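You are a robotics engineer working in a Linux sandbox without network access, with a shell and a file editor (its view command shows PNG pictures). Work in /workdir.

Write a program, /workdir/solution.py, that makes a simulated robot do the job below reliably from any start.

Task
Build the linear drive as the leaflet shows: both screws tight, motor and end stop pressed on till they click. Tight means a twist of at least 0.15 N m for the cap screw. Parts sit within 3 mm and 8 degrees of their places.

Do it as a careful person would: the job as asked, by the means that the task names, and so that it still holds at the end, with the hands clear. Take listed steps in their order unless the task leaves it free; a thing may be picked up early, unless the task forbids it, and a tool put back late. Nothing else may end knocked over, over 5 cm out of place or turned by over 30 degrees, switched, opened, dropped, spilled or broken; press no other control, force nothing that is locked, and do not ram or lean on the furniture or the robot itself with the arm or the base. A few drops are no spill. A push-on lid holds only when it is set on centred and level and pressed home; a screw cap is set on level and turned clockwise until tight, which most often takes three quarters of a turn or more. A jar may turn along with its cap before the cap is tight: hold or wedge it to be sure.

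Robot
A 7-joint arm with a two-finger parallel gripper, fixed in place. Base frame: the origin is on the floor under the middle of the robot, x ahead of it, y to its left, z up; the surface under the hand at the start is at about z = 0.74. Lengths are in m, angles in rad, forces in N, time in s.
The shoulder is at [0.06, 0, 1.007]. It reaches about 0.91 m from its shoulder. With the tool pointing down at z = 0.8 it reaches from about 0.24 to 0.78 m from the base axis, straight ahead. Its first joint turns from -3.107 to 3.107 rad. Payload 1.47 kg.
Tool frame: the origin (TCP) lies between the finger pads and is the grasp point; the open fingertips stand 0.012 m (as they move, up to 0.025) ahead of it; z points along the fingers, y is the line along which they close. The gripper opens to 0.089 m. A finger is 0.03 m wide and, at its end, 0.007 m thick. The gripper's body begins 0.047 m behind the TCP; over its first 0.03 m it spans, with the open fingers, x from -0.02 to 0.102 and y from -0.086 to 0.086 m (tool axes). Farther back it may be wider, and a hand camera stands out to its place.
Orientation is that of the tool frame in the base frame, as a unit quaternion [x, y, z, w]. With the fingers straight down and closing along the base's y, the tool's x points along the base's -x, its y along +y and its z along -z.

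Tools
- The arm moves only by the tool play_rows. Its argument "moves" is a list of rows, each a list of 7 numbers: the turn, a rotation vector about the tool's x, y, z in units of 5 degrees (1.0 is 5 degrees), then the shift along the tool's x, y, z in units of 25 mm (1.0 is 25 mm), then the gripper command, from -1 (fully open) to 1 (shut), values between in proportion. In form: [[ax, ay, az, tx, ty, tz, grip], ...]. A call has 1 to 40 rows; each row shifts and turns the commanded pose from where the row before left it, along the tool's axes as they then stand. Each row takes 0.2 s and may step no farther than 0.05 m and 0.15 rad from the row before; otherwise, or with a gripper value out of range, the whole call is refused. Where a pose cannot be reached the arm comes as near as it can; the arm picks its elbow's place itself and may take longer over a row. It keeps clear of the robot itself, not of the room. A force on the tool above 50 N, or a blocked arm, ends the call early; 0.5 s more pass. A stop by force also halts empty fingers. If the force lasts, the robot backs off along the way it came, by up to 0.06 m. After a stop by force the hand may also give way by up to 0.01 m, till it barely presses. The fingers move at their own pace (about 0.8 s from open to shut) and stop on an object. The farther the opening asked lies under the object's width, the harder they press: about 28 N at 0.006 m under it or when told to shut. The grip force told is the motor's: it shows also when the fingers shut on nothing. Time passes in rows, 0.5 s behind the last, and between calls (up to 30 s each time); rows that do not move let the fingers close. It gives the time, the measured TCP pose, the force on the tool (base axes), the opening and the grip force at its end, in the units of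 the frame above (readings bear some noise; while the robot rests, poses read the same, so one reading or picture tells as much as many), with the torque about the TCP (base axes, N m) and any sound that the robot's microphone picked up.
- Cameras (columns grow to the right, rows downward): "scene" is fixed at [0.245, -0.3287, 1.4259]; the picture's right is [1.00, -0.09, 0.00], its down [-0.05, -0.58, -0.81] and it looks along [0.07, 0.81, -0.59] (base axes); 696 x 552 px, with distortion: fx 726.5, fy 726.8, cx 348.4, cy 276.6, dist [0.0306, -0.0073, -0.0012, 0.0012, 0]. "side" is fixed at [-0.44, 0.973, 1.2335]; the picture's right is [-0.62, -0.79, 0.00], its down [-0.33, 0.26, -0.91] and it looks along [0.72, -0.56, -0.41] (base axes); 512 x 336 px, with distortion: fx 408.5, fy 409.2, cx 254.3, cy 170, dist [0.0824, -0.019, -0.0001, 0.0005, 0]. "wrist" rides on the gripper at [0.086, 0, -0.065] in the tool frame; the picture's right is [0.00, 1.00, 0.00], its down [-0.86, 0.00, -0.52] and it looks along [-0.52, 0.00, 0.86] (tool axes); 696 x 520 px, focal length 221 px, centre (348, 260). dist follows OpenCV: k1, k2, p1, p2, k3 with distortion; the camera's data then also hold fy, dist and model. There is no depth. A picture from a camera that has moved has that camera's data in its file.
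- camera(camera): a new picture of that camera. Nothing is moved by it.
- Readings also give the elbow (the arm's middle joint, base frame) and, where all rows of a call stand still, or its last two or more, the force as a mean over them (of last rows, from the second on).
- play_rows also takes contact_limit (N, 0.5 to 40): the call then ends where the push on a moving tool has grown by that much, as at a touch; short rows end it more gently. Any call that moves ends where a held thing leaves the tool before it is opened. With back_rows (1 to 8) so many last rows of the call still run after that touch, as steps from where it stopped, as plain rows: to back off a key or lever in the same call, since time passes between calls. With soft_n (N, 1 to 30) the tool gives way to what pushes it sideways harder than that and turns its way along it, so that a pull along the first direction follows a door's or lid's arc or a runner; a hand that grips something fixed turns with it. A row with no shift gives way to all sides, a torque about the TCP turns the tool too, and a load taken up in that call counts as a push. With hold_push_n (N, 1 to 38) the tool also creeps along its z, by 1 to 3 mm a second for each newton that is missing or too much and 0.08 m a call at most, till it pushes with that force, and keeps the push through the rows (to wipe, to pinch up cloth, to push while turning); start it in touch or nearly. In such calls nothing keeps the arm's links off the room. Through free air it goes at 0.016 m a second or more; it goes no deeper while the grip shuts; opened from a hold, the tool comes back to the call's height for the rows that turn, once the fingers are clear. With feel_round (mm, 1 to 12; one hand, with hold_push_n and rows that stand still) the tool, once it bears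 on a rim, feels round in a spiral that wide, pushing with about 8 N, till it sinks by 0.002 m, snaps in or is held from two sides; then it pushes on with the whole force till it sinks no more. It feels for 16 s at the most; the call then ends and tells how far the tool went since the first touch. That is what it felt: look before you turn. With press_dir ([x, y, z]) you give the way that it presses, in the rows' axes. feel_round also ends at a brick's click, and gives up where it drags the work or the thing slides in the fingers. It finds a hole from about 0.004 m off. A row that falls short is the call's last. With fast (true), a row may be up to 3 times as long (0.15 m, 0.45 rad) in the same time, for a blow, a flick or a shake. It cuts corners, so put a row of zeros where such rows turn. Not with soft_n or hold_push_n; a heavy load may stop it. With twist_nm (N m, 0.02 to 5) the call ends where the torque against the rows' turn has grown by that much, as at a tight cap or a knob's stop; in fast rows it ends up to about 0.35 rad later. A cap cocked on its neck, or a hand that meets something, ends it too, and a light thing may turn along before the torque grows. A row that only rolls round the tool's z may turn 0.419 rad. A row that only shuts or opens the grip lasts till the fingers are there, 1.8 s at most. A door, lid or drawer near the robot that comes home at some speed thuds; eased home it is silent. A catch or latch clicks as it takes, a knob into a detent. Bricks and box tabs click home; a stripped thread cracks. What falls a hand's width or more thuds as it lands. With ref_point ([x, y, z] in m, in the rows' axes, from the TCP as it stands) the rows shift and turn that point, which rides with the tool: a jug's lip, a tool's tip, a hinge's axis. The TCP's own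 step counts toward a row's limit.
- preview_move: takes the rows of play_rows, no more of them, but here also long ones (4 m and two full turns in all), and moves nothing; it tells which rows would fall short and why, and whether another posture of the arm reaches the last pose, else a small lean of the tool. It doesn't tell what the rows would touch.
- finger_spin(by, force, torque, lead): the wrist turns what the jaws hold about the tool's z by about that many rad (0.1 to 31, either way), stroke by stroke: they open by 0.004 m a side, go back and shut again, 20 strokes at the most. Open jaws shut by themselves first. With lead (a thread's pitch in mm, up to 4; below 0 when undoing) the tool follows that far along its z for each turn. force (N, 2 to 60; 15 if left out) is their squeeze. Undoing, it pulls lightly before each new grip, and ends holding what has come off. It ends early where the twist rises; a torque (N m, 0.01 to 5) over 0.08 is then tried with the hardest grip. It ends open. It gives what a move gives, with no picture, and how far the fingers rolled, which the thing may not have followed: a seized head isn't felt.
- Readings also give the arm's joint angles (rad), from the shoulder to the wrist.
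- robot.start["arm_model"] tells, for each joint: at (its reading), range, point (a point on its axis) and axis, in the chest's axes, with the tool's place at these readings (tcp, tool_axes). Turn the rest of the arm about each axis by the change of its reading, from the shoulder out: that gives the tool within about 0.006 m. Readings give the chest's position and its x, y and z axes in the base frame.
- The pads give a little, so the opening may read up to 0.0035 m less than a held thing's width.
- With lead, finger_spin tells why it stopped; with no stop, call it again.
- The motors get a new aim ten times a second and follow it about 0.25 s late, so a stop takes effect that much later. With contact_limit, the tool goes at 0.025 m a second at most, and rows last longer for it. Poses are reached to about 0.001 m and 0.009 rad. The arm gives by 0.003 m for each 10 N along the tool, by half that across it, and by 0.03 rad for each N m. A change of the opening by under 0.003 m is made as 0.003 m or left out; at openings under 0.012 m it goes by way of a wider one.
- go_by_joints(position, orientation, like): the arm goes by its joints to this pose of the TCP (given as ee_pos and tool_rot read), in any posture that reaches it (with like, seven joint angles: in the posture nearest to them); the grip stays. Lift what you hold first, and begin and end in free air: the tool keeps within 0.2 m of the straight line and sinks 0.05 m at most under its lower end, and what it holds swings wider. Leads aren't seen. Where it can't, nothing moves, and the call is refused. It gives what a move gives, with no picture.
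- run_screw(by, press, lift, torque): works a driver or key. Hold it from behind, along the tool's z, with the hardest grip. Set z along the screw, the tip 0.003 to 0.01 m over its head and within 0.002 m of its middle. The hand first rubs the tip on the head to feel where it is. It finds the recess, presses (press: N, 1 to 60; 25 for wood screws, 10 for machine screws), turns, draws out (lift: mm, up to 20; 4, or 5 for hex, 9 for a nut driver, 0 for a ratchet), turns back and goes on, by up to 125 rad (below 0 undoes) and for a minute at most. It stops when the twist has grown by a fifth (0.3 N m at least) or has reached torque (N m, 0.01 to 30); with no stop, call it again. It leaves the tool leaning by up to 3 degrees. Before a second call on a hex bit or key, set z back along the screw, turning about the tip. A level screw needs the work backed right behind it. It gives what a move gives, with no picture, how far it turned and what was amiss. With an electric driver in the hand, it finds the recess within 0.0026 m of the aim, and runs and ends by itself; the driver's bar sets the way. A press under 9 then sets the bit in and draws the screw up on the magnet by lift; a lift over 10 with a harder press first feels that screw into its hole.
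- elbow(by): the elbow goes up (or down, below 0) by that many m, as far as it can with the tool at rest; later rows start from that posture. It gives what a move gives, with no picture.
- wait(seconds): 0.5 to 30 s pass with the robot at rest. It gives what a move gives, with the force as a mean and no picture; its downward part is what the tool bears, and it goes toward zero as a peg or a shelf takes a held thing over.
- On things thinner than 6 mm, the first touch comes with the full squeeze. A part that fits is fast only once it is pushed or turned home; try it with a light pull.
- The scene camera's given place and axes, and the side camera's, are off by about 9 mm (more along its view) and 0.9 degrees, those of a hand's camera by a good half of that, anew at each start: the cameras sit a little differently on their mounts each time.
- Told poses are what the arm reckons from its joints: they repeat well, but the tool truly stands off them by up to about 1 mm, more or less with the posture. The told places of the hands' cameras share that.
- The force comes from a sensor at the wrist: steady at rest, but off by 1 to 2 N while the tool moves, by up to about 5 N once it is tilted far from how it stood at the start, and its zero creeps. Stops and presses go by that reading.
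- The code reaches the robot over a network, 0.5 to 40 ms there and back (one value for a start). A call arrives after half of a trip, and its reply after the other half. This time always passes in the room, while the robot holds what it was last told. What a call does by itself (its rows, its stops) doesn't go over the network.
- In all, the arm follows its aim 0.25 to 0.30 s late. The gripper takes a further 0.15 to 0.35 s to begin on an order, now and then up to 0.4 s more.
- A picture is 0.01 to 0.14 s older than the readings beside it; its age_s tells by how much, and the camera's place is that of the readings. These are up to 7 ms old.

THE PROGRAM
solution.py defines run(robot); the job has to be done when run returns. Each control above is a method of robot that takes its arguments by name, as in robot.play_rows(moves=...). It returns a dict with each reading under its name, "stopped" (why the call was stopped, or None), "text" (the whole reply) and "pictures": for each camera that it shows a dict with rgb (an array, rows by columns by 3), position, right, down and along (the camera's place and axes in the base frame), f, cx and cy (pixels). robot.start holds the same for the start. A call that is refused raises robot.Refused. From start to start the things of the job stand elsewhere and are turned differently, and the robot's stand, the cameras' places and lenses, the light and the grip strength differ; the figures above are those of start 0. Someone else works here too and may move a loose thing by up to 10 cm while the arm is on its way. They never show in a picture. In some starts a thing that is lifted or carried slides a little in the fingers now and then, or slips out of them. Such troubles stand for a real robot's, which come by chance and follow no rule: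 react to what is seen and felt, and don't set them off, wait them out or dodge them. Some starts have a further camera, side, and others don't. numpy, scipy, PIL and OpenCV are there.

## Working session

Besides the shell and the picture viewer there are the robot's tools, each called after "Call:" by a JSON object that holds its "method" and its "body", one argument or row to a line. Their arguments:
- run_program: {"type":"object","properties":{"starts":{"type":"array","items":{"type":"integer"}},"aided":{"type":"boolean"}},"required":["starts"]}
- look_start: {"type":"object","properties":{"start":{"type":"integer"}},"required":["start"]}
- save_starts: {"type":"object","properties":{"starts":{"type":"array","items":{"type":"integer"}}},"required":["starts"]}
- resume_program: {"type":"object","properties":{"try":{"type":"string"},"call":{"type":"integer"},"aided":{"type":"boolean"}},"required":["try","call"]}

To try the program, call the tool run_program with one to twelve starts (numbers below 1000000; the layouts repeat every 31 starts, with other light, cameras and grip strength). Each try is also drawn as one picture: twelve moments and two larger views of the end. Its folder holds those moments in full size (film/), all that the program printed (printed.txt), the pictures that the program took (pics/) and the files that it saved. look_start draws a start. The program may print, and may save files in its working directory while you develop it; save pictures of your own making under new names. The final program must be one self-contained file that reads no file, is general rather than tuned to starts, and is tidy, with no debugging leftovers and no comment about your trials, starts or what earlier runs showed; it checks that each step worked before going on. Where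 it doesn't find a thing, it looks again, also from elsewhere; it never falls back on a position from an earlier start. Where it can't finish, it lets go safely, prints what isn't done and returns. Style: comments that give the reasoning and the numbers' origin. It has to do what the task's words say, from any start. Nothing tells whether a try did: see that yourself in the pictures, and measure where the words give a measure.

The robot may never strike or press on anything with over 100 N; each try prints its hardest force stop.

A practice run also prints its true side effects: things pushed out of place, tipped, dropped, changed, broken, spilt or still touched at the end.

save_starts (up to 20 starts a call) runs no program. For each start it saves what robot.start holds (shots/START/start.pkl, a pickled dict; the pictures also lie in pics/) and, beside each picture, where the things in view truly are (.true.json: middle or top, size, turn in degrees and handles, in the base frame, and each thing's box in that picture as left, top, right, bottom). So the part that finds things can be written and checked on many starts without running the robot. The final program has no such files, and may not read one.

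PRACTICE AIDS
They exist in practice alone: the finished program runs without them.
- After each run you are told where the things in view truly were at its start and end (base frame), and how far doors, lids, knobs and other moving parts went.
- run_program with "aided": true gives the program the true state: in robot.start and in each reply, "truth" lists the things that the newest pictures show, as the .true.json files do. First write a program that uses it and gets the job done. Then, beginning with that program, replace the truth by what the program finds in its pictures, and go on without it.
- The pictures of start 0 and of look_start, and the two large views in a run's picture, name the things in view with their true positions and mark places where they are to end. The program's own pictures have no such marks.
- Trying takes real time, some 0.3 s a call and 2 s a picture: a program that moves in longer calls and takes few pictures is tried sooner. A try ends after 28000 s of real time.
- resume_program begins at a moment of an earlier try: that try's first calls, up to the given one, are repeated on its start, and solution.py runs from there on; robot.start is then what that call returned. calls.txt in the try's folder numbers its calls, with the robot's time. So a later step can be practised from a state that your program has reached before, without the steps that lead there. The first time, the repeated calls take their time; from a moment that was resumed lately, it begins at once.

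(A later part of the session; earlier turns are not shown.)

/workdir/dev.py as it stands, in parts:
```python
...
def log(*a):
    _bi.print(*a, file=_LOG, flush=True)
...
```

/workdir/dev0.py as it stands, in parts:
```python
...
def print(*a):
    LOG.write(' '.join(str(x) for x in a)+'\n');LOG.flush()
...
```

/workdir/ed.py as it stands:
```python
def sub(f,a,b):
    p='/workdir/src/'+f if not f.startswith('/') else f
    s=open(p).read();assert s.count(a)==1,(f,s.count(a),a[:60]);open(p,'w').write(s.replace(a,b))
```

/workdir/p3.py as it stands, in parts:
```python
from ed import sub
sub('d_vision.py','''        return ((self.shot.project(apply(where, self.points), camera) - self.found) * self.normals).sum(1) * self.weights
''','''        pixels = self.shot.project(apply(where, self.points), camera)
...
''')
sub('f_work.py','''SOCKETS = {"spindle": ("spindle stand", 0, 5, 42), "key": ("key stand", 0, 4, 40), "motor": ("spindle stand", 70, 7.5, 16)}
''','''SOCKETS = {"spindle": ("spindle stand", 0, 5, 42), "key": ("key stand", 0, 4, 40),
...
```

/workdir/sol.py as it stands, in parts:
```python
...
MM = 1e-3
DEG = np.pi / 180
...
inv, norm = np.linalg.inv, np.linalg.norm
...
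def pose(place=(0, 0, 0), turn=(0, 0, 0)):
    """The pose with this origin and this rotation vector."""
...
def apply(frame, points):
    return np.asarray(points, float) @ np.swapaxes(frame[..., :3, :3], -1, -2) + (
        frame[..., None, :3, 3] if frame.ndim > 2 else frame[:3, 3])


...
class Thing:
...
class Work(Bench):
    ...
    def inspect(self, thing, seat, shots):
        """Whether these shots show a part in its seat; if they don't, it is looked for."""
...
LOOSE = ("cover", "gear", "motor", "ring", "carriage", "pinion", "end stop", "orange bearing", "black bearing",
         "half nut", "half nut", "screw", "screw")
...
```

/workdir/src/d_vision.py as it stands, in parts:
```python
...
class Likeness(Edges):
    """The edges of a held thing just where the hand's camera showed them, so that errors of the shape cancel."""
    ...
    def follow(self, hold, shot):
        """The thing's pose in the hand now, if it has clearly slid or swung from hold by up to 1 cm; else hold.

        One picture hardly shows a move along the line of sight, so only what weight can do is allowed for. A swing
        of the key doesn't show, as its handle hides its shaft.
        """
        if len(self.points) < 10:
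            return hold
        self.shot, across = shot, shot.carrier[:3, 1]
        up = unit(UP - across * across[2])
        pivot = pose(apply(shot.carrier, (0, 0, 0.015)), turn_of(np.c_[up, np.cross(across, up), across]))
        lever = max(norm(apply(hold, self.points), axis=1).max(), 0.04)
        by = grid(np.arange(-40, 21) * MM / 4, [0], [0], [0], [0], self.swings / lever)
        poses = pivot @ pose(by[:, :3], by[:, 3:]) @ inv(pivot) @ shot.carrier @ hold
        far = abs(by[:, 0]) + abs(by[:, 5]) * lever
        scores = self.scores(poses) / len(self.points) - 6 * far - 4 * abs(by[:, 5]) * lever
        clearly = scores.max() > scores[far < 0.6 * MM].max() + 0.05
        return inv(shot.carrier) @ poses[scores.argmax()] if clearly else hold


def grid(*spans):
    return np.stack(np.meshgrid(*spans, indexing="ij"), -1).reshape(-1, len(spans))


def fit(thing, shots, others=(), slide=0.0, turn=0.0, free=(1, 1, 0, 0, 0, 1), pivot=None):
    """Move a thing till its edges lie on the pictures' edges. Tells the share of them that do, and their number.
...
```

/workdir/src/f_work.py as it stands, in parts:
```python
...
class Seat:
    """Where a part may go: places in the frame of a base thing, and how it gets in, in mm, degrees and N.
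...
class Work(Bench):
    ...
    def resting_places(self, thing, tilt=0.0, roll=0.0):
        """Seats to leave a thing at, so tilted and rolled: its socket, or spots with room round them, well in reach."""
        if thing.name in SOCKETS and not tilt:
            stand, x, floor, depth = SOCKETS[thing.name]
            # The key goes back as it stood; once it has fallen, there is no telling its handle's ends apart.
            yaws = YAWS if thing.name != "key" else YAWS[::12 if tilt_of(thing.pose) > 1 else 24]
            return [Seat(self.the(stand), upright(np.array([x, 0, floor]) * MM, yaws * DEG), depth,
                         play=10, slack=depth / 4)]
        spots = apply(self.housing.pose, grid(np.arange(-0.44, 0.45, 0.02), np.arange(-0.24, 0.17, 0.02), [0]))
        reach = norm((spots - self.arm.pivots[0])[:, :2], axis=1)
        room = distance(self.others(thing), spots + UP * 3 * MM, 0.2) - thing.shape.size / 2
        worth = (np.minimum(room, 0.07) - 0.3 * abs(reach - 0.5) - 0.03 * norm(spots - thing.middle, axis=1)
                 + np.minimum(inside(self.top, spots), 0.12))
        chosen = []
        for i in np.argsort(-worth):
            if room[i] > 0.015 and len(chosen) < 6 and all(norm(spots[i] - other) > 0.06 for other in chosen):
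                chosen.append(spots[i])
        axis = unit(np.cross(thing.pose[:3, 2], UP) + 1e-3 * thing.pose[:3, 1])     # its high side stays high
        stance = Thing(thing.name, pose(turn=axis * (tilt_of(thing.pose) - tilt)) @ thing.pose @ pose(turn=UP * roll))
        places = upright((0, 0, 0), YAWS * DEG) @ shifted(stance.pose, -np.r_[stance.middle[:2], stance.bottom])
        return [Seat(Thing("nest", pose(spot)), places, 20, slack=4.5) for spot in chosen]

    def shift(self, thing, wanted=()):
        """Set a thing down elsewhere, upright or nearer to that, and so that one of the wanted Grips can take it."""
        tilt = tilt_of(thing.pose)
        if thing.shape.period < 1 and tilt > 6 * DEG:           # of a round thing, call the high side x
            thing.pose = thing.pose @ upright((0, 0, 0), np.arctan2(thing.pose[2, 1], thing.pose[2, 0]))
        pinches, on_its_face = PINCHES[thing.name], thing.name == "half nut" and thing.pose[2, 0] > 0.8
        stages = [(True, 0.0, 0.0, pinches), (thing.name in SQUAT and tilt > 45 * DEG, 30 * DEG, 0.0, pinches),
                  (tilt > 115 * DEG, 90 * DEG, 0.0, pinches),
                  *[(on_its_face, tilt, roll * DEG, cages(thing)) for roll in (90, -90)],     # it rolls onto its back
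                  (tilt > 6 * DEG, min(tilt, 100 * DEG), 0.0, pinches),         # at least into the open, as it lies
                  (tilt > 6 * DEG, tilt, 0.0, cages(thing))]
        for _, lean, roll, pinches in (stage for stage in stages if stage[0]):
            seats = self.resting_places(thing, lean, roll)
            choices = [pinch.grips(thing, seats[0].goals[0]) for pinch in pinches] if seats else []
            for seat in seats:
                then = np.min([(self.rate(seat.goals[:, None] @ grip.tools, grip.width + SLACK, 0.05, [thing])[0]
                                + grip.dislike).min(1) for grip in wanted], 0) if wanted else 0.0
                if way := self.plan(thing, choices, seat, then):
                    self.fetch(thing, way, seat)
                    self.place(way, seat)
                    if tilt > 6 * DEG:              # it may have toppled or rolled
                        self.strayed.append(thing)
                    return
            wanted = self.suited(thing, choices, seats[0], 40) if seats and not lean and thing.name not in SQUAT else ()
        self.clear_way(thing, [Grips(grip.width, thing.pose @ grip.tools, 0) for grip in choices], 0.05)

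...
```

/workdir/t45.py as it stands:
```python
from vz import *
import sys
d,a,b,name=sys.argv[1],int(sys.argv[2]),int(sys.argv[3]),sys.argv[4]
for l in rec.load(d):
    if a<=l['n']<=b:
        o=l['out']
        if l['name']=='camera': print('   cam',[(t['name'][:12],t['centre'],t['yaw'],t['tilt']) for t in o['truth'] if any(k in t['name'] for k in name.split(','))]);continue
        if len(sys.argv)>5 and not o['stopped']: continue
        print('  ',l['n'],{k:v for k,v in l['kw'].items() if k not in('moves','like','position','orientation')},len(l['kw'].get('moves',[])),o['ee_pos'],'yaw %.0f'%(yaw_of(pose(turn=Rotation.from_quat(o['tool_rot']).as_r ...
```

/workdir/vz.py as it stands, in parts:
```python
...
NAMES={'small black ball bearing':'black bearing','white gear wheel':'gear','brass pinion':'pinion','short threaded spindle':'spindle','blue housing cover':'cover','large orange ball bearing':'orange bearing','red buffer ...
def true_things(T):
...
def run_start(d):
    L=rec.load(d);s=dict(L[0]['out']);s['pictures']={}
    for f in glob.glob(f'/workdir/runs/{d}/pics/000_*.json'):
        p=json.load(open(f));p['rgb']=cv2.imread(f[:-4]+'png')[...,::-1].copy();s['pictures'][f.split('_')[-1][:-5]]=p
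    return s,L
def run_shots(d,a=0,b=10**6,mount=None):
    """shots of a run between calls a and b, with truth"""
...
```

```bash
cd /workdir && python - <<'EOF'
import glob,re
for f in sorted(glob.glob('runs/03[5689]_*/log.txt')):
    part=''
    for l in open(f):
        m=re.search(r' pick (.*?) \[',l)
        if m: part=m.group(1)
        m=re.search(r'hold err \((\S+) (\S+) (\S+)\|.*',l)
        if m:
            x,y,z=map(float,m.groups())
            if abs(z)>2.5 or (x*x+y*y)**.5>3.5 or ('SLID' in l and max(abs(float(v)) for v in re.search(r'SLID \[(.*?)\]',l).group(1).split())>5): print(f[5:17],part,l.strip()[:140])
EOF
cat t13.py | head -40; cat t43.py | head -30
```

```text
035_start107 orange bearing 645 998s hold err (4.4 -2.5 0.6|0 tilt 2/3) SLID [1.3396 0.     0.5951] 1.4
035_start107 orange bearing 651 1003s hold err (3.9 -1.7 5.7|0 tilt 2/21) SLID [-3.2038  0.     -3.7145] 1.4
035_start107 orange bearing 663 1019s hold err (3.7 -1.3 4.4|0 tilt 1/14) SLID [ 0.6583 -0.      0.8548] -0.7
035_start107 orange bearing 669 1024s hold err (3.9 -2.1 4.7|0 tilt 1/15)
035_start107 orange bearing 673 1028s hold err (4.7 -2.6 4.4|0 tilt 0/14)
035_start107 orange bearing 680 1035s hold err (4.4 -2.1 4.6|0 tilt 0/14)
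035_start107 orange bearing 687 1041s hold err (4.8 -2.3 4.8|0 tilt 0/14)
035_start107 orange bearing 691 1046s hold err (4.2 -2.0 4.2|0 tilt 0/14)
035_start107 orange bearing 698 1052s hold err (4.8 -2.5 4.6|0 tilt 0/14)
035_start107 orange bearing 705 1060s hold err (5.0 -2.6 3.5|0 tilt 1/13) SLID [1.036  0.     0.6252] 0.7
035_start107 orange bearing 712 1067s hold err (4.5 -2.2 2.9|0 tilt 0/12)
035_start107 orange bearing 719 1074s hold err (4.1 -2.0 3.8|0 tilt 1/16) SLID [-0.4481  0.     -0.7197] 0.7
035_start107 orange bearing 726 1082s hold err (4.5 -2.6 3.4|0 tilt 0/14)
035_start107 orange bearing 733 1089s hold err (4.3 -2.6 4.4|0 tilt 0/14)
035_start113 key 517 721s hold err (0.0 -0.1 0.5|-0 tilt 1/1) SLID [ 0.0285 -0.      5.2499] 0.0
035_start113 key 602 853s hold err (0.7 -4.4 4.0|-0 tilt 6/4) SLID [7.7222 0.     2.75  ] 4.3
035_start113 key 611 869s hold err (-4.0 4.4 3.6|0 tilt 0/2)
035_start113 key 618 876s hold err (-3.6 4.1 3.6|-0 tilt 0/2)
035_start113 key 627 884s hold err (-3.9 4.3 3.8|-0 tilt 0/2)
035_start113 key 637 893s hold err (-3.2 4.1 3.4|0 tilt 0/2)
035_start113 key 642 898s hold err (-3.6 4.7 3.6|1 tilt 0/2)
035_start113 key 654 909s hold err (-4.1 4.6 3.5|0 tilt 0/2)
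035_start113 key 658 912s hold err (-3.4 5.4 3.5|1 tilt 1/2)
035_start113 key 670 923s hold err (-3.6 4.4 3.6|0 tilt 1/2)
035_start113 key 682 935s hold err (-3.7 4.3 3.6|0 tilt 0/2)
035_start113 key 692 944s hold err (-3.2 5.1 3.6|0 tilt 0/2)
035_start113 key 697 948s hold err (-3.0 5.0 3.4|0 tilt 0/2)
035_start113 key 709 960s hold err (-3.3 4.6 3.3|0 tilt 1/3)
035_start113 key 716 966s hold err (-3.6 5.3 3.6|0 tilt 1/2)
035_start113 key 726 975s hold err (-2.9 5.3 3.4|1 tilt 0/2)
035_start115 key 445 632s hold err (5.3 7.9 -4.6|-0 tilt 9/2) SLID [-15.7635   0.       7.8861] -9.4
035_start115 key 450 643s hold err (0.3 7.5 -6.4|0 tilt 0/8)
035_start115 key 457 650s hold err (-0.2 7.5 -6.5|-0 tilt 0/7)
035_start115 key 464 657s hold err (-0.6 8.1 -6.5|-0 tilt 0/7)
035_start115 key 471 663s hold err (0.2 8.2 -6.6|-0 tilt 0/8)
035_start115 key 478 670s hold err (-0.6 8.2 -6.5|-0 tilt 0/7)
035_start115 key 485 676s hold err (0.0 8.1 -6.3|-0 tilt 0/7)
035_start115 key 492 682s hold err (-0.4 8.0 -6.5|0 tilt 0/7)
035_start115 key 499 689s hold err (0.3 8.5 -6.5|0 tilt 0/7)
035_start115 key 506 695s hold err (0.2 8.4 -6.5|-0 tilt 0/7)
035_start115 key 512 701s hold err (0.3 8.5 -6.6|-0 tilt 0/7)
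035_start115 key 519 707s hold err (0.1 8.5 -6.7|-0 tilt 0/8)
035_start115 key 523 711s hold err (0.4 8.1 -6.8|-0 tilt 0/8)
035_start115 key 530 717s hold err (-0.1 8.5 -6.6|-0 tilt 0/8)
035_start115 key 534 720s hold err (-0.2 8.0 -6.5|0 tilt 0/7)
035_start117 orange bearing 1167 1777s hold err (3.5 -3.7 1.5|0 tilt 0/2)
035_start117 orange bearing 1171 1781s hold err (3.6 -3.2 0.9|0 tilt 0/3)
035_start117 orange bearing 1182 1797s hold err (3.6 -3.1 1.4|0 tilt 0/3)
035_start117 orange bearing 1189 1803s hold err (3.1 -3.1 1.3|0 tilt 0/8)
035_start117 orange bearing 1193 1807s hold err (3.5 -2.5 0.8|0 tilt 0/8)
035_start117 orange bearing 1200 1814s hold err (2.8 -2.7 1.1|0 tilt 0/8)
035_start117 orange bearing 1207 1820s hold err (3.5 -3.0 1.1|0 tilt 0/6)
035_start117 orange bearing 1214 1827s hold err (3.3 -3.1 2.3|0 tilt 1/8) SLID [-0.2273 -0.     -0.5566] 0.7
035_start117 orange bearing 1221 1834s hold err (2.9 -3.0 2.2|0 tilt 0/7)
035_start117 orange bearing 1228 1841s hold err (3.6 -3.4 1.7|0 tilt 0/7)
035_start117 orange bearing 1234 1847s hold err (3.6 -2.9 1.4|0 tilt 0/7)
035_start117 orange bearing 1241 1853s hold err (4.2 -3.3 1.3|0 tilt 7/12) SLID [ 2.4334 -0.     -0.9579] 7.2
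035_start117 orange bearing 1248 1860s hold err (4.7 -3.4 0.0|0 tilt 0/5)
035_start117 orange bearing 1255 1867s hold err (4.5 -3.6 -0.1|0 tilt 0/5)
036_start105 key 693 1123s hold err (0.8 -0.8 1.3|-0 tilt 0/0) SLID [-0.0108 -0.      5.5   ] 0.0
036_start105 key 866 1418s hold err (1.1 -0.0 0.6|0 tilt 0/0) SLID [ 0.0232 -0.      6.5   ] -0.0
036_start117 key 446 614s hold err (0.1 0.1 0.5|1 tilt 0/0) SLID [-0.0083  0.      6.    ] 0.0
036_start117 key 510 717s hold err (0.3 0.2 -0.8|-0 tilt 0/1) SLID [0.0388 0.     6.2499] 0.0
036_start122 key 562 832s hold err (0.1 0.2 -0.4|1 tilt 0/0) SLID [0.0209 0.     6.    ] 0.0
036_start123 key 511 749s hold err (-0.1 -0.2 -0.0|0 tilt 0/1) SLID [-0.0017 -0.      5.25  ] -0.0
036_start123 key 593 888s hold err (-0.2 -0.2 0.3|-0 tilt 0/0) SLID [-0.0063 -0.      6.75  ] 0.0
036_start123 key 676 1022s hold err (-0.1 0.1 0.3|1 tilt 0/0) SLID [-0.0103  0.      6.25  ] -0.0
036_start123 key 921 1421s hold err (0.0 0.5 -0.7|0 tilt 0/1) SLID [-0.0011 -0.      6.5   ] 0.0
036_start126 key 448 663s hold err (-0.2 -0.7 0.4|-1 tilt 0/1) SLID [-0.0287 -0.      6.2499] 0.0
036_start126 key 564 865s hold err (-1.7 -0.3 -0.2|-0 tilt 0/0) SLID [0.0142 0.     5.25  ] -0.0
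036_start126 key 744 1181s hold err (-0.5 -0.2 0.3|0 tilt 1/0) SLID [0.0176 0.     6.25  ] 0.0
038_start160 key 470 808s hold err (1.1 -1.7 3.5|-0 tilt 0/2)
038_start160 key 480 824s hold err (1.1 -2.4 3.2|-1 tilt 0/1)
038_start160 key 490 842s hold err (1.0 -2.4 3.6|-0 tilt 0/2)
038_start160 key 509 884s hold err (1.3 -1.8 2.1|-0 tilt 1/3) SLID [-0.0756  0.      5.4995] -0.0
038_start160 key 552 970s hold err (0.7 -0.5 -0.7|-0 tilt 1/0) SLID [ 0.008 -0.     7.   ] -0.0
038_start164 carriage 782 1328s hold err (-3.0 1.6 4.9|2 tilt 3/21) SLID [-1.4236 -0.     -5.3043] 3.1
038_start164 carriage 788 1336s hold err (-1.2 1.0 3.6|1 tilt 1/13) SLID [1.2206 0.     0.8604] 0.6
038_start171 key 585 1021s hold err (-4.3 4.6 0.6|-0 tilt 0/6) SLID [0.0316 0.     6.7499] 0.0
038_start171 key 587 1023s hold err (-3.9 4.7 0.1|-0 tilt 0/6)
038_start171 key 591 1026s hold err (-4.0 4.1 0.2|-0 tilt 0/6)
038_start171 key 595 1030s hold err (-4.1 3.9 -0.1|-1 tilt 0/6)
038_start171 key 602 1036s hold err (-3.9 4.6 0.1|-0 tilt 0/6)
038_start171 key 609 1043s hold err (-3.7 4.2 -0.1|-0 tilt 0/7)
038_start171 key 616 1049s hold err (-3.6 4.6 -0.1|-0 tilt 0/6)
038_start171 key 620 1053s hold err (-4.3 4.7 0.1|-1 tilt 0/6)
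038_start171 key 627 1060s hold err (-3.9 4.3 -0.3|-1 tilt 0/7)
038_start171 key 667 1142s hold err (-4.7 5.7 0.7|-0 tilt 0/13) SLID [ 0.9618 -0.     -2.3076] -0.0
038_start171 key 675 1153s hold err (-6.6 7.5 -0.4|-0 tilt 0/18)
038_start171 key 790 1362s hold err (-0.2 -0.1 -0.0|0 tilt 0/0) SLID [ 0.0417 -0.      5.9999] 0.0
038_start172 key 689 1261s hold err (-1.5 -0.6 -2.7|1 tilt 90/90) SLID [-0.8232  0.      3.144 ] 0.0
038_start172 key 1089 2083s hold err (-0.0 -0.7 -0.1|-0 tilt 0/0) SLID [0.0024 0.     6.75  ] 0.0
039_start191 half nut 710 1130s hold err (0.4 -1.2 4.1|-0 tilt 89/90) SLID [ 3.7008  0.     -2.0896] -0.0
039_start205 key 393 597s hold err (-1.1 0.1 18.7|-0 tilt 0/0)
039_start205 key 746 1221s hold err (-0.2 0.4 -0.1|0 tilt 0/0) SLID [0.0204 0.     6.5   ] 0.0
039_start205 key 1544 2583s hold err (0.1 4.6 12.1|-0 tilt 0/5) SLID [0.027  0.     6.2499] 0.0
039_start205 key 1550 2596s hold err (4.4 -0.3 2.5|0 tilt 0/5) SLID [ 0.0277  0.     10.    ] -0.0
039_start205 key 1553 2598s hold err (4.0 -0.4 -0.8|0 tilt 0/5) SLID [0.0072 0.     3.    ] -0.0
039_start205 key 1557 2602s hold err (4.2 -0.4 -1.0|0 tilt 0/5)
039_start205 key 1564 2608s hold err (4.6 -0.6 -0.9|0 tilt 0/5)
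039_start205 key 1568 2612s hold err (4.6 0.1 -1.0|0 tilt 0/5)
039_start205 key 1572 2615s hold err (3.7 0.2 -1.0|0 tilt 0/5)
039_start205 key 1576 2619s hold err (4.1 0.1 -0.9|0 tilt 0/5)
039_start205 key 1583 2626s hold err (4.0 -0.2 -0.9|0 tilt 0/5)
039_start205 key 1597 2639s hold err (3.5 -0.3 -1.0|0 tilt 0/5)
039_start205 key 1617 2658s hold err (3.9 -0.2 -0.9|0 tilt 1/4)
039_start208 screw 379 593s hold err (-3.0 2.2 0.9|0 tilt 0/4)
039_start208 screw 388 602s hold err (-3.0 2.8 0.7|0 tilt 0/4)
039_start208 screw 395 608s hold err (-2.5 2.8 0.5|0 tilt 0/4)
039_start208 screw 402 615s hold err (-3.3 2.8 0.7|0 tilt 0/4)
039_start208 screw 408 620s hold err (-2.7 3.0 0.8|0 tilt 0/4)
039_start208 screw 415 627s hold err (-3.0 2.5 0.7|0 tilt 0/4)
039_start208 screw 422 634s hold err (-2.8 2.8 0.7|0 tilt 0/4)
039_start208 screw 429 640s hold err (-2.9 2.7 0.8|0 tilt 0/4)
039_start208 screw 435 646s hold err (-3.0 3.1 0.5|0 tilt 0/4)
039_start208 screw 441 651s hold err (-3.4 2.1 0.7|0 tilt 0/4)
039_start208 screw 445 655s hold err (-2.6 2.9 0.7|0 tilt 0/4)
039_start208 screw 452 662s hold err (-3.0 2.4 1.4|0 tilt 0/3)
039_start208 screw 457 666s hold err (-3.4 2.2 0.7|0 tilt 0/4)
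039_start208 screw 463 672s hold err (-3.4 2.3 0.9|0 tilt 0/4)
039_start208 screw 472 709s hold err (1.4 3.8 1.2|0 tilt 0/3)
from vz import *
import sys
R={}
for d in sys.argv[1:]:
    F=open(f'runs/{d}/holds.pkl','rb');H=[]
    try:
        while 1: H.append(pickle.load(F))
    except EOFError: pass
    cams=[l['n'] for l in rec.load(d) if l['name']=='camera'];last=None
    for n,name,hold,seen,mount,th in H:
        K=[Thing(a,b) for a,b in th];n=max(c for c in cams if c<=n)
        if last is None or not np.allclose(last,hold):
            k=max(c for c in cams if c<n);s0=run_shots(d,k,k,mount)[0];L=Likeness(s0,Thing(name,s0.carrier@hold),K);last=hold
        s=run_shots(d,n,n,mount)[0];C=np.vstack(SHAPES[name].hulls)
        dev=lambda a,b:norm(apply(a,C)-apply(b,C),axis=1).max()*1e3
        now=L.follow(hold,s);g=-s.carrier[2,:3]*[1,0,1]
        out=[len(L.points),dev(now,hold)]
        for v in (g*.002,g*.003,g*.006):
            out.append(dev(L.follow(shifted(hold,-v),s),now))
        R.setdefault(name,[]).append(out)
        if out[1]>.5: print(d,n,name,np.round(out,1),((now-hold)[:3,3]*1e3).round(1),(turn_of(now@inv(hold))/DEG).round(1))
for k,v in R.items():
    v=np.array(v);print('%-15s'%k,len(v),'min n',v[:,0].min(),'slide misses',(v[:,2:]>1.2).sum(0))
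import glob,re,collections
C=collections.defaultdict(list)
for f in sorted(glob.glob('runs/03[5-8]_*/log.txt')):
    sl=0
    for l in open(f):
        if 'slipped' in l and '!!' in l: sl=1
        m=re.search(r'found ([a-z ]+) \[(.*?)\].*tilt (\d+)/(\d+)',l)
        if m and sl: C[m.group(1)].append('%s(z%d)'%(m.group(4),float(m.group(2).split()[2])*1000-740));sl=0
for k,v in C.items(): print(k,*v)
print('key slides')
for f in sorted(glob.glob('runs/03[5-8]_*/log.txt')):
    t=open(f).read()
    if 'INSTALL key' not in t: continue
    t=t.split('INSTALL key')[1].split('STEP')[0];o=[];last=None
    for l in t.split('\n'):
        if 'pick key' in l: o.append('\n      |'+l.split(' w ')[1].split()[0]);last=None
        if 'hold err' in l:
            tl=l.split('tilt ')[1].split(')')[0].split('/')[1]
            if 'SLID' in l: o.append('S%.1f/%s'%(float(l.split('[')[1].split(']')[0].split()[2]),tl))
            elif tl!=last and tl!='None' and int(tl)>1: o.append('t'+tl)
            else: o.append('.')
            last=tl
        if 'slipped' in l and '!!' in l: o.append('OUT')
        if ' tight ' in l: o.append('T')
    s=''.join(x if x=='.' else ' '+x+' ' for x in o)
    if 'S' in s or 'OUT' in s: print(f.split('/')[1],s.replace('\n      ',''))
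```

```bash
cd /workdir && cp -r src src_v4 && cat > p4.py <<'EOF'
from ed import sub
sub('f_work.py','''                  (tilt > 115 * DEG, 90 * DEG, 0.0, pinches),
''','''                  (tilt > 115 * DEG, 90 * DEG, 0.0, pinches), (tilt > 150 * DEG, 120 * DEG, 0.0, pinches),   # it topples
''')
sub('f_work.py','''        return [Seat(Thing("nest", pose(spot)), places, 20, slack=4.5) for spot in chosen]''',
'''        return [Seat(Thing("nest", pose(spot)), places, 20, slack=20) for spot in chosen]    # any touch is the bench''')
EOF
python p4.py; python build.py; export OMP_NUM_THREADS=1 OPENBLAS_NUM_THREADS=1; (timeout 500 python t47.py 21 "screw" 8 "0.3,0.78,0.2" "[(180,0)]" > mc1.txt 2>&1 &) ; timeout 500 python t47.py 22 "half nut" 8 "0.3,0.78,0.2" "[(180,0)]" > mc2.txt 2>&1; sleep 20; cat mc1.txt mc2.txt | cut -c1-220; grep -n "def run_shots" -A12 vz.py; grep -n "def true_things" -A16 vz.py
```

```text
ok   screw 180 0 L9 r 0.65 rel  -18 nest 40 >scre:1.3 >scre:0.6 >scre:1.7 >scre:1.2 120 90 90 0 35s
ok   screw 180 0 L24 r 0.66 rel   28 key stand 87 >scre:1.3 >scre:0.6 >scre:1.7 >scre:1.2 120 90 90 0 36s
ok   screw 180 0 L28 r 0.74 rel  -80 gear 21 >scre:0.7 >scre:1.4 >scre:0.5 >scre:1.7 180 120 90 0 22s
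ok   screw 180 0 L20 r 0.57 rel  139 half nut 17 >scre:2.1 >scre:0.5 >scre:1.6 >scre:1.2 120 90 90 0 17s
ok   screw 180 0 L23 r 0.71 rel   72 half nut 58 >scre:1.8 >scre:0.6 >scre:1.6 >scre:1.2 120 90 90 0 23s
ok   screw 180 0 L13 r 0.53 rel  -17 half nut 10 >scre:1.3 >scre:0.6 >scre:1.6 >scre:1.2 120 90 90 0 21s
ok   screw 180 0 L9 r 0.68 rel -128 black bearing 83 >scre:1.3 >scre:0.5 >scre:1.9 120 90 0 32s
ok   screw 180 0 L8 r 0.30 rel -169 carriage 86 >scre:8.6 >scre:0.5 >scre:1.2 120 90 0 9s
ok   half nut 180 0 L23 r 0.52 rel  141 orange bearing 40 >half:0.6 >half:0.8 >half:1.3 >half:0.9 120 120 90 0 27s
ok   half nut 180 0 L11 r 0.56 rel -143 cover 13 >half:1.0 >half:1.2 >half:1.4 >half:1.0 120 120 90 0 16s
ok   half nut 180 0 L19 r 0.59 rel  -64 key stand 17 >half:0.6 >half:0.6 >half:0.8 >half:1.2 >half:0.9 180 120 120 90 0 33s
ok   half nut 180 0 L3 r 0.70 rel  128 spindle stand 42 >half:1.2 >half:0.8 >half:1.2 >half:1.9 120 120 90 0 12s
ok   half nut 180 0 L3 r 0.62 rel  -35 nest 13 >half:3.5 >half:0.8 >half:1.2 >half:1.3 120 120 90 0 31s
ok   half nut 180 0 L5 r 0.65 rel  -46 spindle stand 16 >half:3.8 >half:0.8 >half:1.2 >half:0.9 120 120 90 0 30s
ok   half nut 180 0 L23 r 0.74 rel  176 cover 22 >half:0.3 >half:0.6 >half:0.8 >half:1.2 >half:0.9 180 120 120 90 0 45s
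ok   half nut 180 0 L15 r 0.60 rel  -71 key stand 48 >half:0.7 >half:0.8 >half:1.2 >half:0.9 120 120 90 0 16s
56:def run_shots(d,a=0,b=10**6,mount=None):
57-    """shots of a run between calls a and b, with truth"""
58-    s,L=run_start(d);T=pose(s['ee_pos'],Rotation.from_quat(s['tool_rot']).as_rotvec());told=inv(T)@camera_pose(s['pictures']['wrist']);out=[]
59-    if mount is None:
60-        mount=told
61-        for l in open(f'/workdir/runs/{d}/log.txt'):
62-            if 'mount [' in l:
63-                v=np.array(l.split('mount')[1].replace('[',' ').replace(']',' ').split(),float);mount=told@pose(v[:3]*MM,v[3:]*DEG)
64-    for l in L:
65-        if l['name']=='camera' and a<=l['n']<=b:
66-            p=rec.pic(l);c=pose(l['last']['ee_pos'],turn_of(camera_pose(p)@inv(told)))
67-            sh=Shot(p,c,mount,[Thing('hand',c,hand_shape(round(l['last']['gripper_width']*1000)))]);sh.n=l['n'];sh.truth=l['out'].get('truth') or [];out.append(sh)
68-    return out
6:def true_things(T):
7-    out=[]
8-    for t in T:
9-        n=NAMES.get(t['name'])
10-        if not n: continue
11-        p=upright([*t['centre'][:2],t['foot_top_z'][0]],np.radians(t['yaw']))
12-        if n=='housing': p=p@pose([0,0,-.005])
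13-        if n=='half nut': p=p@pose([-.0075,0,0])
14-        out.append(Thing(n,p));out[-1].t=t
15-    return out
16-def mkshot(p,rd,mount=MOUNT):
17-    R=np.c_[p['right'],p['down'],p['along']]@MOUNT[:3,:3].T
18-    c=pose(rd['ee_pos'],turn_of(R))
19-    return Shot(p,c,mount,[Thing('hand',c,hand_shape(round(rd['gripper_width']*1000)))])
20-def survey(s,mount=MOUNT,tag=None,run='021'): return [mkshot(rec.pic(l),l['last'],mount) for l in rec.shots(f'{run}_start{s}',tag)]
21-def oldmount(s):
22-    c=np.load(f'cal{s}.npy');return pose([.0862,0,-.0644],turn_of(MOUNT))@pose(c[:3],c[3:])
```

```bash
cd /workdir && python - <<'EOF'
from ed import sub
sub('d_vision.py','''        """The thing's pose in the hand now, if it has clearly slid or swung from hold by up to 1 cm; else hold.
''','''        """The thing's pose in the hand now, if it has clearly slid (by up to 3 cm) or swung from hold; else hold.
''')
sub('d_vision.py','grid(np.arange(-40, 21) * MM / 4, [0]','grid(np.r_[-120:-40:2, -40:21] * MM / 4, [0]')
EOF
python build.py; cat > t49.py <<'EOF'
from vz import *
import sys,re,glob,inspect,sol
src=inspect.getsource(Likeness.follow).replace('np.r_[-120:-40:2, -40:21]','np.arange(-40,21)');import textwrap
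ns=dict(vars(sol));exec(textwrap.dedent(src),ns);old=ns['follow']
cnt={}
for d in [x.split('/')[1] for p in sys.argv[1:] for x in sorted(glob.glob('runs/'+p))]:
    if not glob.glob(f'runs/{d}/pics/*1_wrist.png'): continue
    picks=[]
    for l in open(f'runs/{d}/log.txt'):
        m=re.match(r'\s*(\d+) \d+s pick (.*?) \[',l)
        if m: picks.append([int(m.group(1)),m.group(2),[]])
        m=re.match(r'\s*(\d+) \d+s hold err',l)
        if m: picks[-1][2].append(int(m.group(1)))
    S={s.n:s for s in []}
    s0,L=run_start(d);cams=[l['n'] for l in L if l['name']=='camera']
    for n,name,hs in picks:
        if not hs: continue
        k=[c for c in cams if c>n][1];hs=hs[:3]+hs[3::8][:3]
        shots=run_shots(d,k,k)+[run_shots(d,h,h)[0] for h in hs]
        s=shots[0];TT=true_things(s.truth);c=[t for t in TT if t.name==name]
        if not c: continue
        t=min(c,key=lambda t:norm(t.middle-s.carrier[:3,3]))
        if t.t['tilt']>3 or norm(t.middle-s.carrier[:3,3])>.09: continue
        O=[o for o in TT if o is not t and o.name in LOOSE];fit(t,[s],O,free=(1,1,0,0,0,0));Lk=Likeness(s,t,O);ha=hb=inv(s.carrier)@t.pose
        for sh in shots[1:]:
            ha=old(Lk,ha,sh);hb=Lk.follow(hb,sh);cnt[name]=cnt.get(name,0)+1
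            if norm(ha-hb)>1e-6:
                tt=[x for x in sh.truth if NAMES.get(x['name'])==name];e=lambda h:min(((apply(sh.carrier@h,t.shape.middle)-x['centre'])*1e3 for x in tt),key=norm).round(1) if tt else None
                print(d,name,sh.n,'old',e(ha),'new',e(hb),flush=True)
print(cnt)
EOF
export OMP_NUM_THREADS=1 OPENBLAS_NUM_THREADS=1; (timeout 570 python t49.py "039_*" > h1.txt 2>&1 &); timeout 570 python t49.py "038_*" > h2.txt 2>&1; cat h1.txt h2.txt
```

```text
039_start205 key 393 old [-1.3  0.2 18.7] new [-1.3  0.2  1.2]
039_start205 key 1544 old [ 2.8  4.4 17.3] new [ 2.8  4.3 -1.7]
039_start205 key 1550 old [ 4.2 -3.   7.7] new [ 4.1 -3.  -1.3]
039_start205 key 1553 old [ 3.7 -3.1 -2.6] new [ 3.7 -3.  -1.6]
039_start205 key 1557 old [ 4.  -3.1 -2.8] new [ 4.  -3.1 -1.8]
039_start205 key 1604 old [ 2.7 -3.  -2.9] new [ 2.7 -3.  -1.9]
039_start205 key 1657 old [ 2.9 -2.6 -2.7] new [ 2.9 -2.6 -1.7]
{'black bearing': 12, 'gear': 12, 'pinion': 21, 'spindle': 28, 'cover': 27, 'screw': 22, 'key': 115, 'orange bearing': 12, 'ring': 11, 'half nut': 25, 'carriage': 12, 'motor': 18, 'end stop': 11}
```

```bash
cd /workdir && cat h2.txt; grep -n "" runs/039_start205/log.txt | awk -F: '{print}' | sed -n '/ 15[0-9][0-9] .*pick key/,$p' | cut -c1-150 | awk '!/hold err/ || /SLID/ || NR%4==0' | head -50;  python t45.py 039_start205 1528 1600 "key" | cut -c1-170 | head -90
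```

```text
{'black bearing': 12, 'gear': 12, 'pinion': 21, 'spindle': 28, 'cover': 27, 'screw': 22, 'key': 115, 'orange bearing': 12, 'ring': 11, 'half nut': 25, 'carriage': 12, 'motor': 18, 'end stop': 11}
273:  1524 2539s pick key [ 0.5948 -0.0532  0.798 ] w 18 lean -1 cost 9.0
274:   picked w 0.0178 F 26 err (0.3 1.5 -0.0|0 tilt 1/2) share 0.87
275:    1544 2583s hold err (0.1 4.6 12.1|-0 tilt 0/5) SLID [0.027  0.     6.2499] 0.0
276:   !! 1544 2583s tighten Trouble('the key has slid in the fingers or misses the screw, which is not tight')
277:  PUT ASIDE key
278:    1550 2596s hold err (4.4 -0.3 2.5|0 tilt 0/5) SLID [ 0.0277  0.     10.    ] -0.0
279:    1553 2598s hold err (4.0 -0.4 -0.8|0 tilt 0/5) SLID [0.0072 0.     3.    ] -0.0
280:    1557 2602s hold err (4.2 -0.4 -1.0|0 tilt 0/5) 
284:    1576 2619s hold err (4.1 0.1 -0.9|0 tilt 0/5) 
288:    1604 2646s hold err (3.0 -0.3 -1.1|0 tilt 0/5) 
292:    1630 2670s hold err (2.9 -0.3 -0.8|0 tilt 1/4) 
296:    1657 2694s hold err (3.2 0.1 -0.9|0 tilt 0/4) 
300:   !! 1674 2710s insert Trouble("the key won't go home")
301:  PUT ASIDE key
304:    1693 2726s hold err (3.0 -0.2 -0.6|0 tilt 0/4) 
308:    1721 2752s hold err (3.0 -0.2 -0.7|0 tilt 0/4) 
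312:    1749 2779s hold err (2.8 -0.7 -0.9|0 tilt 0/3) 
316:    1777 2804s hold err (2.1 -0.3 -0.7|0 tilt 0/3) 
320:    1802 2827s hold err (2.3 -0.4 -0.7|0 tilt 0/3) 
323:    1820 2848s inserted h -0.6 lean 0 guide (2.0 -2.1 -6.6|-2 tilt 0/5)
324:   1824 2853s LOOK AGAIN key [ 0.5974 -0.0549  0.7974] lastfit 0.75 281 (1.4 0.1 -0.6|0 tilt 0/2)
325:   closely key 1.44 [ 0.597  -0.0555  0.7973]
326:   1842 2874s found key [ 0.5958 -0.0549  0.798 ] (-0.2 0.1 -0.0|0 tilt 1/2)
327:  1842 2874s pick key [ 0.5958 -0.0549  0.798 ] w 18 lean -1 cost 9.0
328:   picked w 0.0178 F 26 err (-0.1 -0.7 -0.0|0 tilt 1/2) share 0.82
329:    1861 2918s hold err (-0.7 0.5 -0.3|-0 tilt 0/1) SLID [-0.0003 -0.      4.25  ] 0.0
330:   !! 1862 2920s tighten Trouble('the hand met something')
331:  PUT ASIDE key
332:   !! 1864 2928s travel Trouble('a part has slipped out of the fingers')
333:   !! 1864 2928s persist Stuck(Trouble('a part has slipped out of the fingers'))
334:STUCK Stuck(Trouble('a part has slipped out of the fingers'))
335:END 1866 2933.4 cpu 881 MB 300
   1528 {} 1 [0.5948, -0.052, 0.8993] yaw 90 [-0.6, -0.4, 0.2]  
   cam [('tee handled ', [0.595, -0.054, 0.798], 90.0, 2)]
   1530 {} 2 [0.5949, -0.051, 0.8941] yaw 90 [-0.9, -0.4, 0.3]  
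   1531 {} 2 [0.5949, -0.0521, 0.8934] yaw 90 [-0.7, -0.3, 0.3]  
   1532 {} 2 [0.5951, -0.0511, 0.8944] yaw 90 [-0.7, -0.5, 0.0]  
   1533 {} 2 [0.595, -0.0512, 0.8935] yaw 90 [-0.6, -0.5, 0.4]  
   1534 {'contact_limit': 4} 10 [0.5954, -0.0517, 0.8497] yaw 90 [-1.0, -0.2, 0.3]  
   1535 {} 2 [0.5954, -0.0517, 0.8499] yaw 90 [-0.8, -0.3, 0.5]  
   cam [('tee handled ', [0.595, -0.054, 0.798], 90.0, 2)]
   1537 {} 7 [0.5947, -0.0517, 0.8993] yaw 90 [-0.8, -0.5, -0.5]  
   1538 {} 2 [0.595, -0.0518, 0.9161] yaw 90 [-0.7, -0.4, -0.5]  
   1539 {} 0 [0.5572, 0.1868, 0.9158] yaw 179 [-0.8, -0.4, -0.5]  
   1540 {} 1 [0.5573, 0.1863, 0.9158] yaw 178 [-0.8, -0.6, -0.4]  
   1541 {} 2 [0.5573, 0.1868, 0.9381] yaw 179 [-0.9, -0.5, -0.4]  
   1542 {} 4 [0.5976, 0.2538, 0.9363] yaw 178 [-2.1, -3.3, 0.3]  
   1543 {} 2 [0.5972, 0.2546, 0.9383] yaw 179 [-1.8, -4.1, -0.3]  
   cam [('tee handled ', [0.597, 0.25, 0.868], 179.0, 5)]
   1545 {} 4 [0.525, 0.2221, 0.9392] yaw 179 [-0.7, -0.5, -0.3]  
   1546 {} 0 [0.5941, 0.0253, 0.877] yaw 90 [-0.9, -0.5, -0.3]  
   1547 {} 1 [0.5943, 0.0256, 0.877] yaw 90 [-0.9, -0.3, -0.2]  
   1548 {} 3 [0.5954, 0.0258, 0.9083] yaw 90 [-0.9, -0.4, -0.1]  
   1549 {} 4 [0.5944, -0.0555, 0.9087] yaw 90 [-0.9, -0.6, -0.3]  
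   cam [('tee handled ', [0.59, -0.055, 0.838], 90.0, 5)]
   1551 {'contact_limit': 12} 2 [0.5946, -0.0545, 0.9085] yaw 90 [-0.9, -0.4, -0.3]  
   1552 {'contact_limit': 5} 28 [0.595, -0.0546, 0.9084] yaw 90 [-1.0, -0.6, 0.5]  stopped in row 4: 
   cam [('tee handled ', [0.591, -0.054, 0.838], 90.0, 5)]
   1554 {} 2 [0.5945, -0.0543, 0.9112] yaw 90 [-1.0, -0.5, -0.5]  
   1555 {'contact_limit': 12} 2 [0.5948, -0.0524, 0.911] yaw 90 [-0.9, -0.2, -0.3]  
   1556 {'contact_limit': 5} 27 [0.5953, -0.0526, 0.9082] yaw 90 [-0.9, -0.5, 0.9]  stopped in row 5: 
   cam [('tee handled ', [0.591, -0.052, 0.838], 90.0, 5)]
   1558 {} 2 [0.5948, -0.0525, 0.9111] yaw 90 [-0.6, -0.5, -0.4]  
   1559 {'contact_limit': 12} 2 [0.5941, -0.0567, 0.911] yaw 90 [-0.7, -0.4, -0.2]  
   1560 {'contact_limit': 12} 2 [0.5949, -0.0569, 0.9119] yaw 90 [-0.9, -0.5, -0.4]  
   1561 {'contact_limit': 12} 2 [0.5951, -0.0567, 0.9106] yaw 90 [-0.7, -0.5, -0.2]  
   1562 {'contact_limit': 12} 2 [0.5939, -0.0578, 0.9107] yaw 90 [-0.7, -0.5, -0.4]  
   1563 {'contact_limit': 5} 27 [0.5946, -0.0578, 0.9083] yaw 90 [-0.9, -0.5, 0.6]  stopped in row 5: 
   cam [('tee handled ', [0.59, -0.057, 0.838], 90.0, 5)]
   1565 {} 2 [0.5947, -0.0576, 0.9111] yaw 90 [-0.7, -0.5, -0.3]  
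   1566 {'contact_limit': 12} 2 [0.5947, -0.0499, 0.9108] yaw 90 [-0.8, -0.6, -0.4]  
   1567 {'contact_limit': 5} 27 [0.5946, -0.0501, 0.9082] yaw 90 [-0.7, -0.5, 0.7]  stopped in row 5: 
   cam [('tee handled ', [0.59, -0.05, 0.838], 90.0, 5)]
   1569 {} 2 [0.5941, -0.0505, 0.9111] yaw 90 [-0.9, -0.6, -0.4]  
   1570 {'contact_limit': 12} 2 [0.5948, -0.0589, 0.9114] yaw 90 [-0.7, -0.2, -0.2]  
   1571 {'contact_limit': 5} 28 [0.5949, -0.059, 0.9082] yaw 90 [-0.7, -0.3, 0.8]  stopped in row 5: 
   cam [('tee handled ', [0.591, -0.059, 0.838], 90.0, 5)]
   1573 {} 2 [0.5949, -0.059, 0.9112] yaw 90 [-0.7, -0.4, -0.2]  
   1574 {'contact_limit': 12} 2 [0.5946, -0.048, 0.9109] yaw 90 [-0.8, -0.7, -0.4]  
   1575 {'contact_limit': 5} 27 [0.5953, -0.0481, 0.9083] yaw 90 [-0.9, -0.7, 0.9]  stopped in row 4: 
   cam [('tee handled ', [0.591, -0.048, 0.838], 90.0, 5)]
   1577 {} 2 [0.595, -0.0482, 0.9112] yaw 90 [-0.8, -0.6, -0.2]  
   1578 {'contact_limit': 12} 2 [0.5944, -0.061, 0.9115] yaw 90 [-0.9, -0.3, -0.3]  
   1579 {'contact_limit': 12} 2 [0.5944, -0.0609, 0.9113] yaw 90 [-0.7, -0.3, -0.3]  
   1580 {'contact_limit': 12} 2 [0.5951, -0.061, 0.9109] yaw 90 [-0.8, -0.4, -0.5]  
   1581 {'contact_limit': 12} 2 [0.5949, -0.0619, 0.9112] yaw 90 [-0.9, -0.5, -0.2]  
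   1582 {'contact_limit': 5} 28 [0.5951, -0.062, 0.9083] yaw 90 [-0.9, -0.6, 0.6]  stopped in row 5: 
   cam [('tee handled ', [0.591, -0.061, 0.838], 90.0, 5)]
   1584 {} 2 [0.5949, -0.0619, 0.911] yaw 90 [-0.8, -0.7, -0.4]  
   1585 {'contact_limit': 12} 2 [0.5944, -0.0459, 0.9113] yaw 90 [-0.8, -0.8, -0.3]  
   1586 {'contact_limit': 12} 2 [0.5943, -0.0457, 0.911] yaw 90 [-0.8, -0.8, -0.2]  
   1587 {'contact_limit': 12} 2 [0.5944, -0.0458, 0.9109] yaw 90 [-0.9, -0.6, -0.5]  
   1588 {'contact_limit': 12} 2 [0.5954, -0.0459, 0.9106] yaw 90 [-0.9, -0.6, -0.3]  
   1589 {'contact_limit': 5} 27 [0.5955, -0.0459, 0.9083] yaw 90 [-1.2, -0.4, 0.6]  stopped in row 5: 
   cam [('tee handled ', [0.592, -0.045, 0.838], 90.0, 5)]
   1591 {} 2 [0.5953, -0.046, 0.911] yaw 90 [-0.8, -0.5, -0.3]  
   1592 {'contact_limit': 12} 2 [0.5944, -0.0636, 0.9112] yaw 90 [-0.8, -0.6, -0.3]  
   1593 {'contact_limit': 12} 2 [0.5944, -0.0636, 0.9112] yaw 90 [-0.8, -0.5, -0.4]  
   1594 {'contact_limit': 12} 2 [0.5944, -0.0636, 0.9112] yaw 90 [-1.0, -0.5, -0.4]  
   1595 {'contact_limit': 12} 2 [0.5955, -0.0637, 0.9108] yaw 90 [-0.9, -0.6, -0.5]  
   1596 {'contact_limit': 5} 27 [0.5956, -0.0641, 0.9082] yaw 90 [-1.1, -0.5, 0.6]  stopped in row 5: 
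   cam [('tee handled ', [0.592, -0.063, 0.838], 90.0, 5)]
   1598 {} 2 [0.5955, -0.0638, 0.9112] yaw 90 [-0.8, -0.6, -0.3]  
   1599 {'contact_limit': 12} 2 [0.595, -0.0533, 0.9109] yaw 90 [-0.8, -0.5, -0.3]  
   1600 {'contact_limit': 12} 2 [0.5947, -0.0545, 0.9114] yaw 90 [-0.9, -0.6, -0.5]  
```

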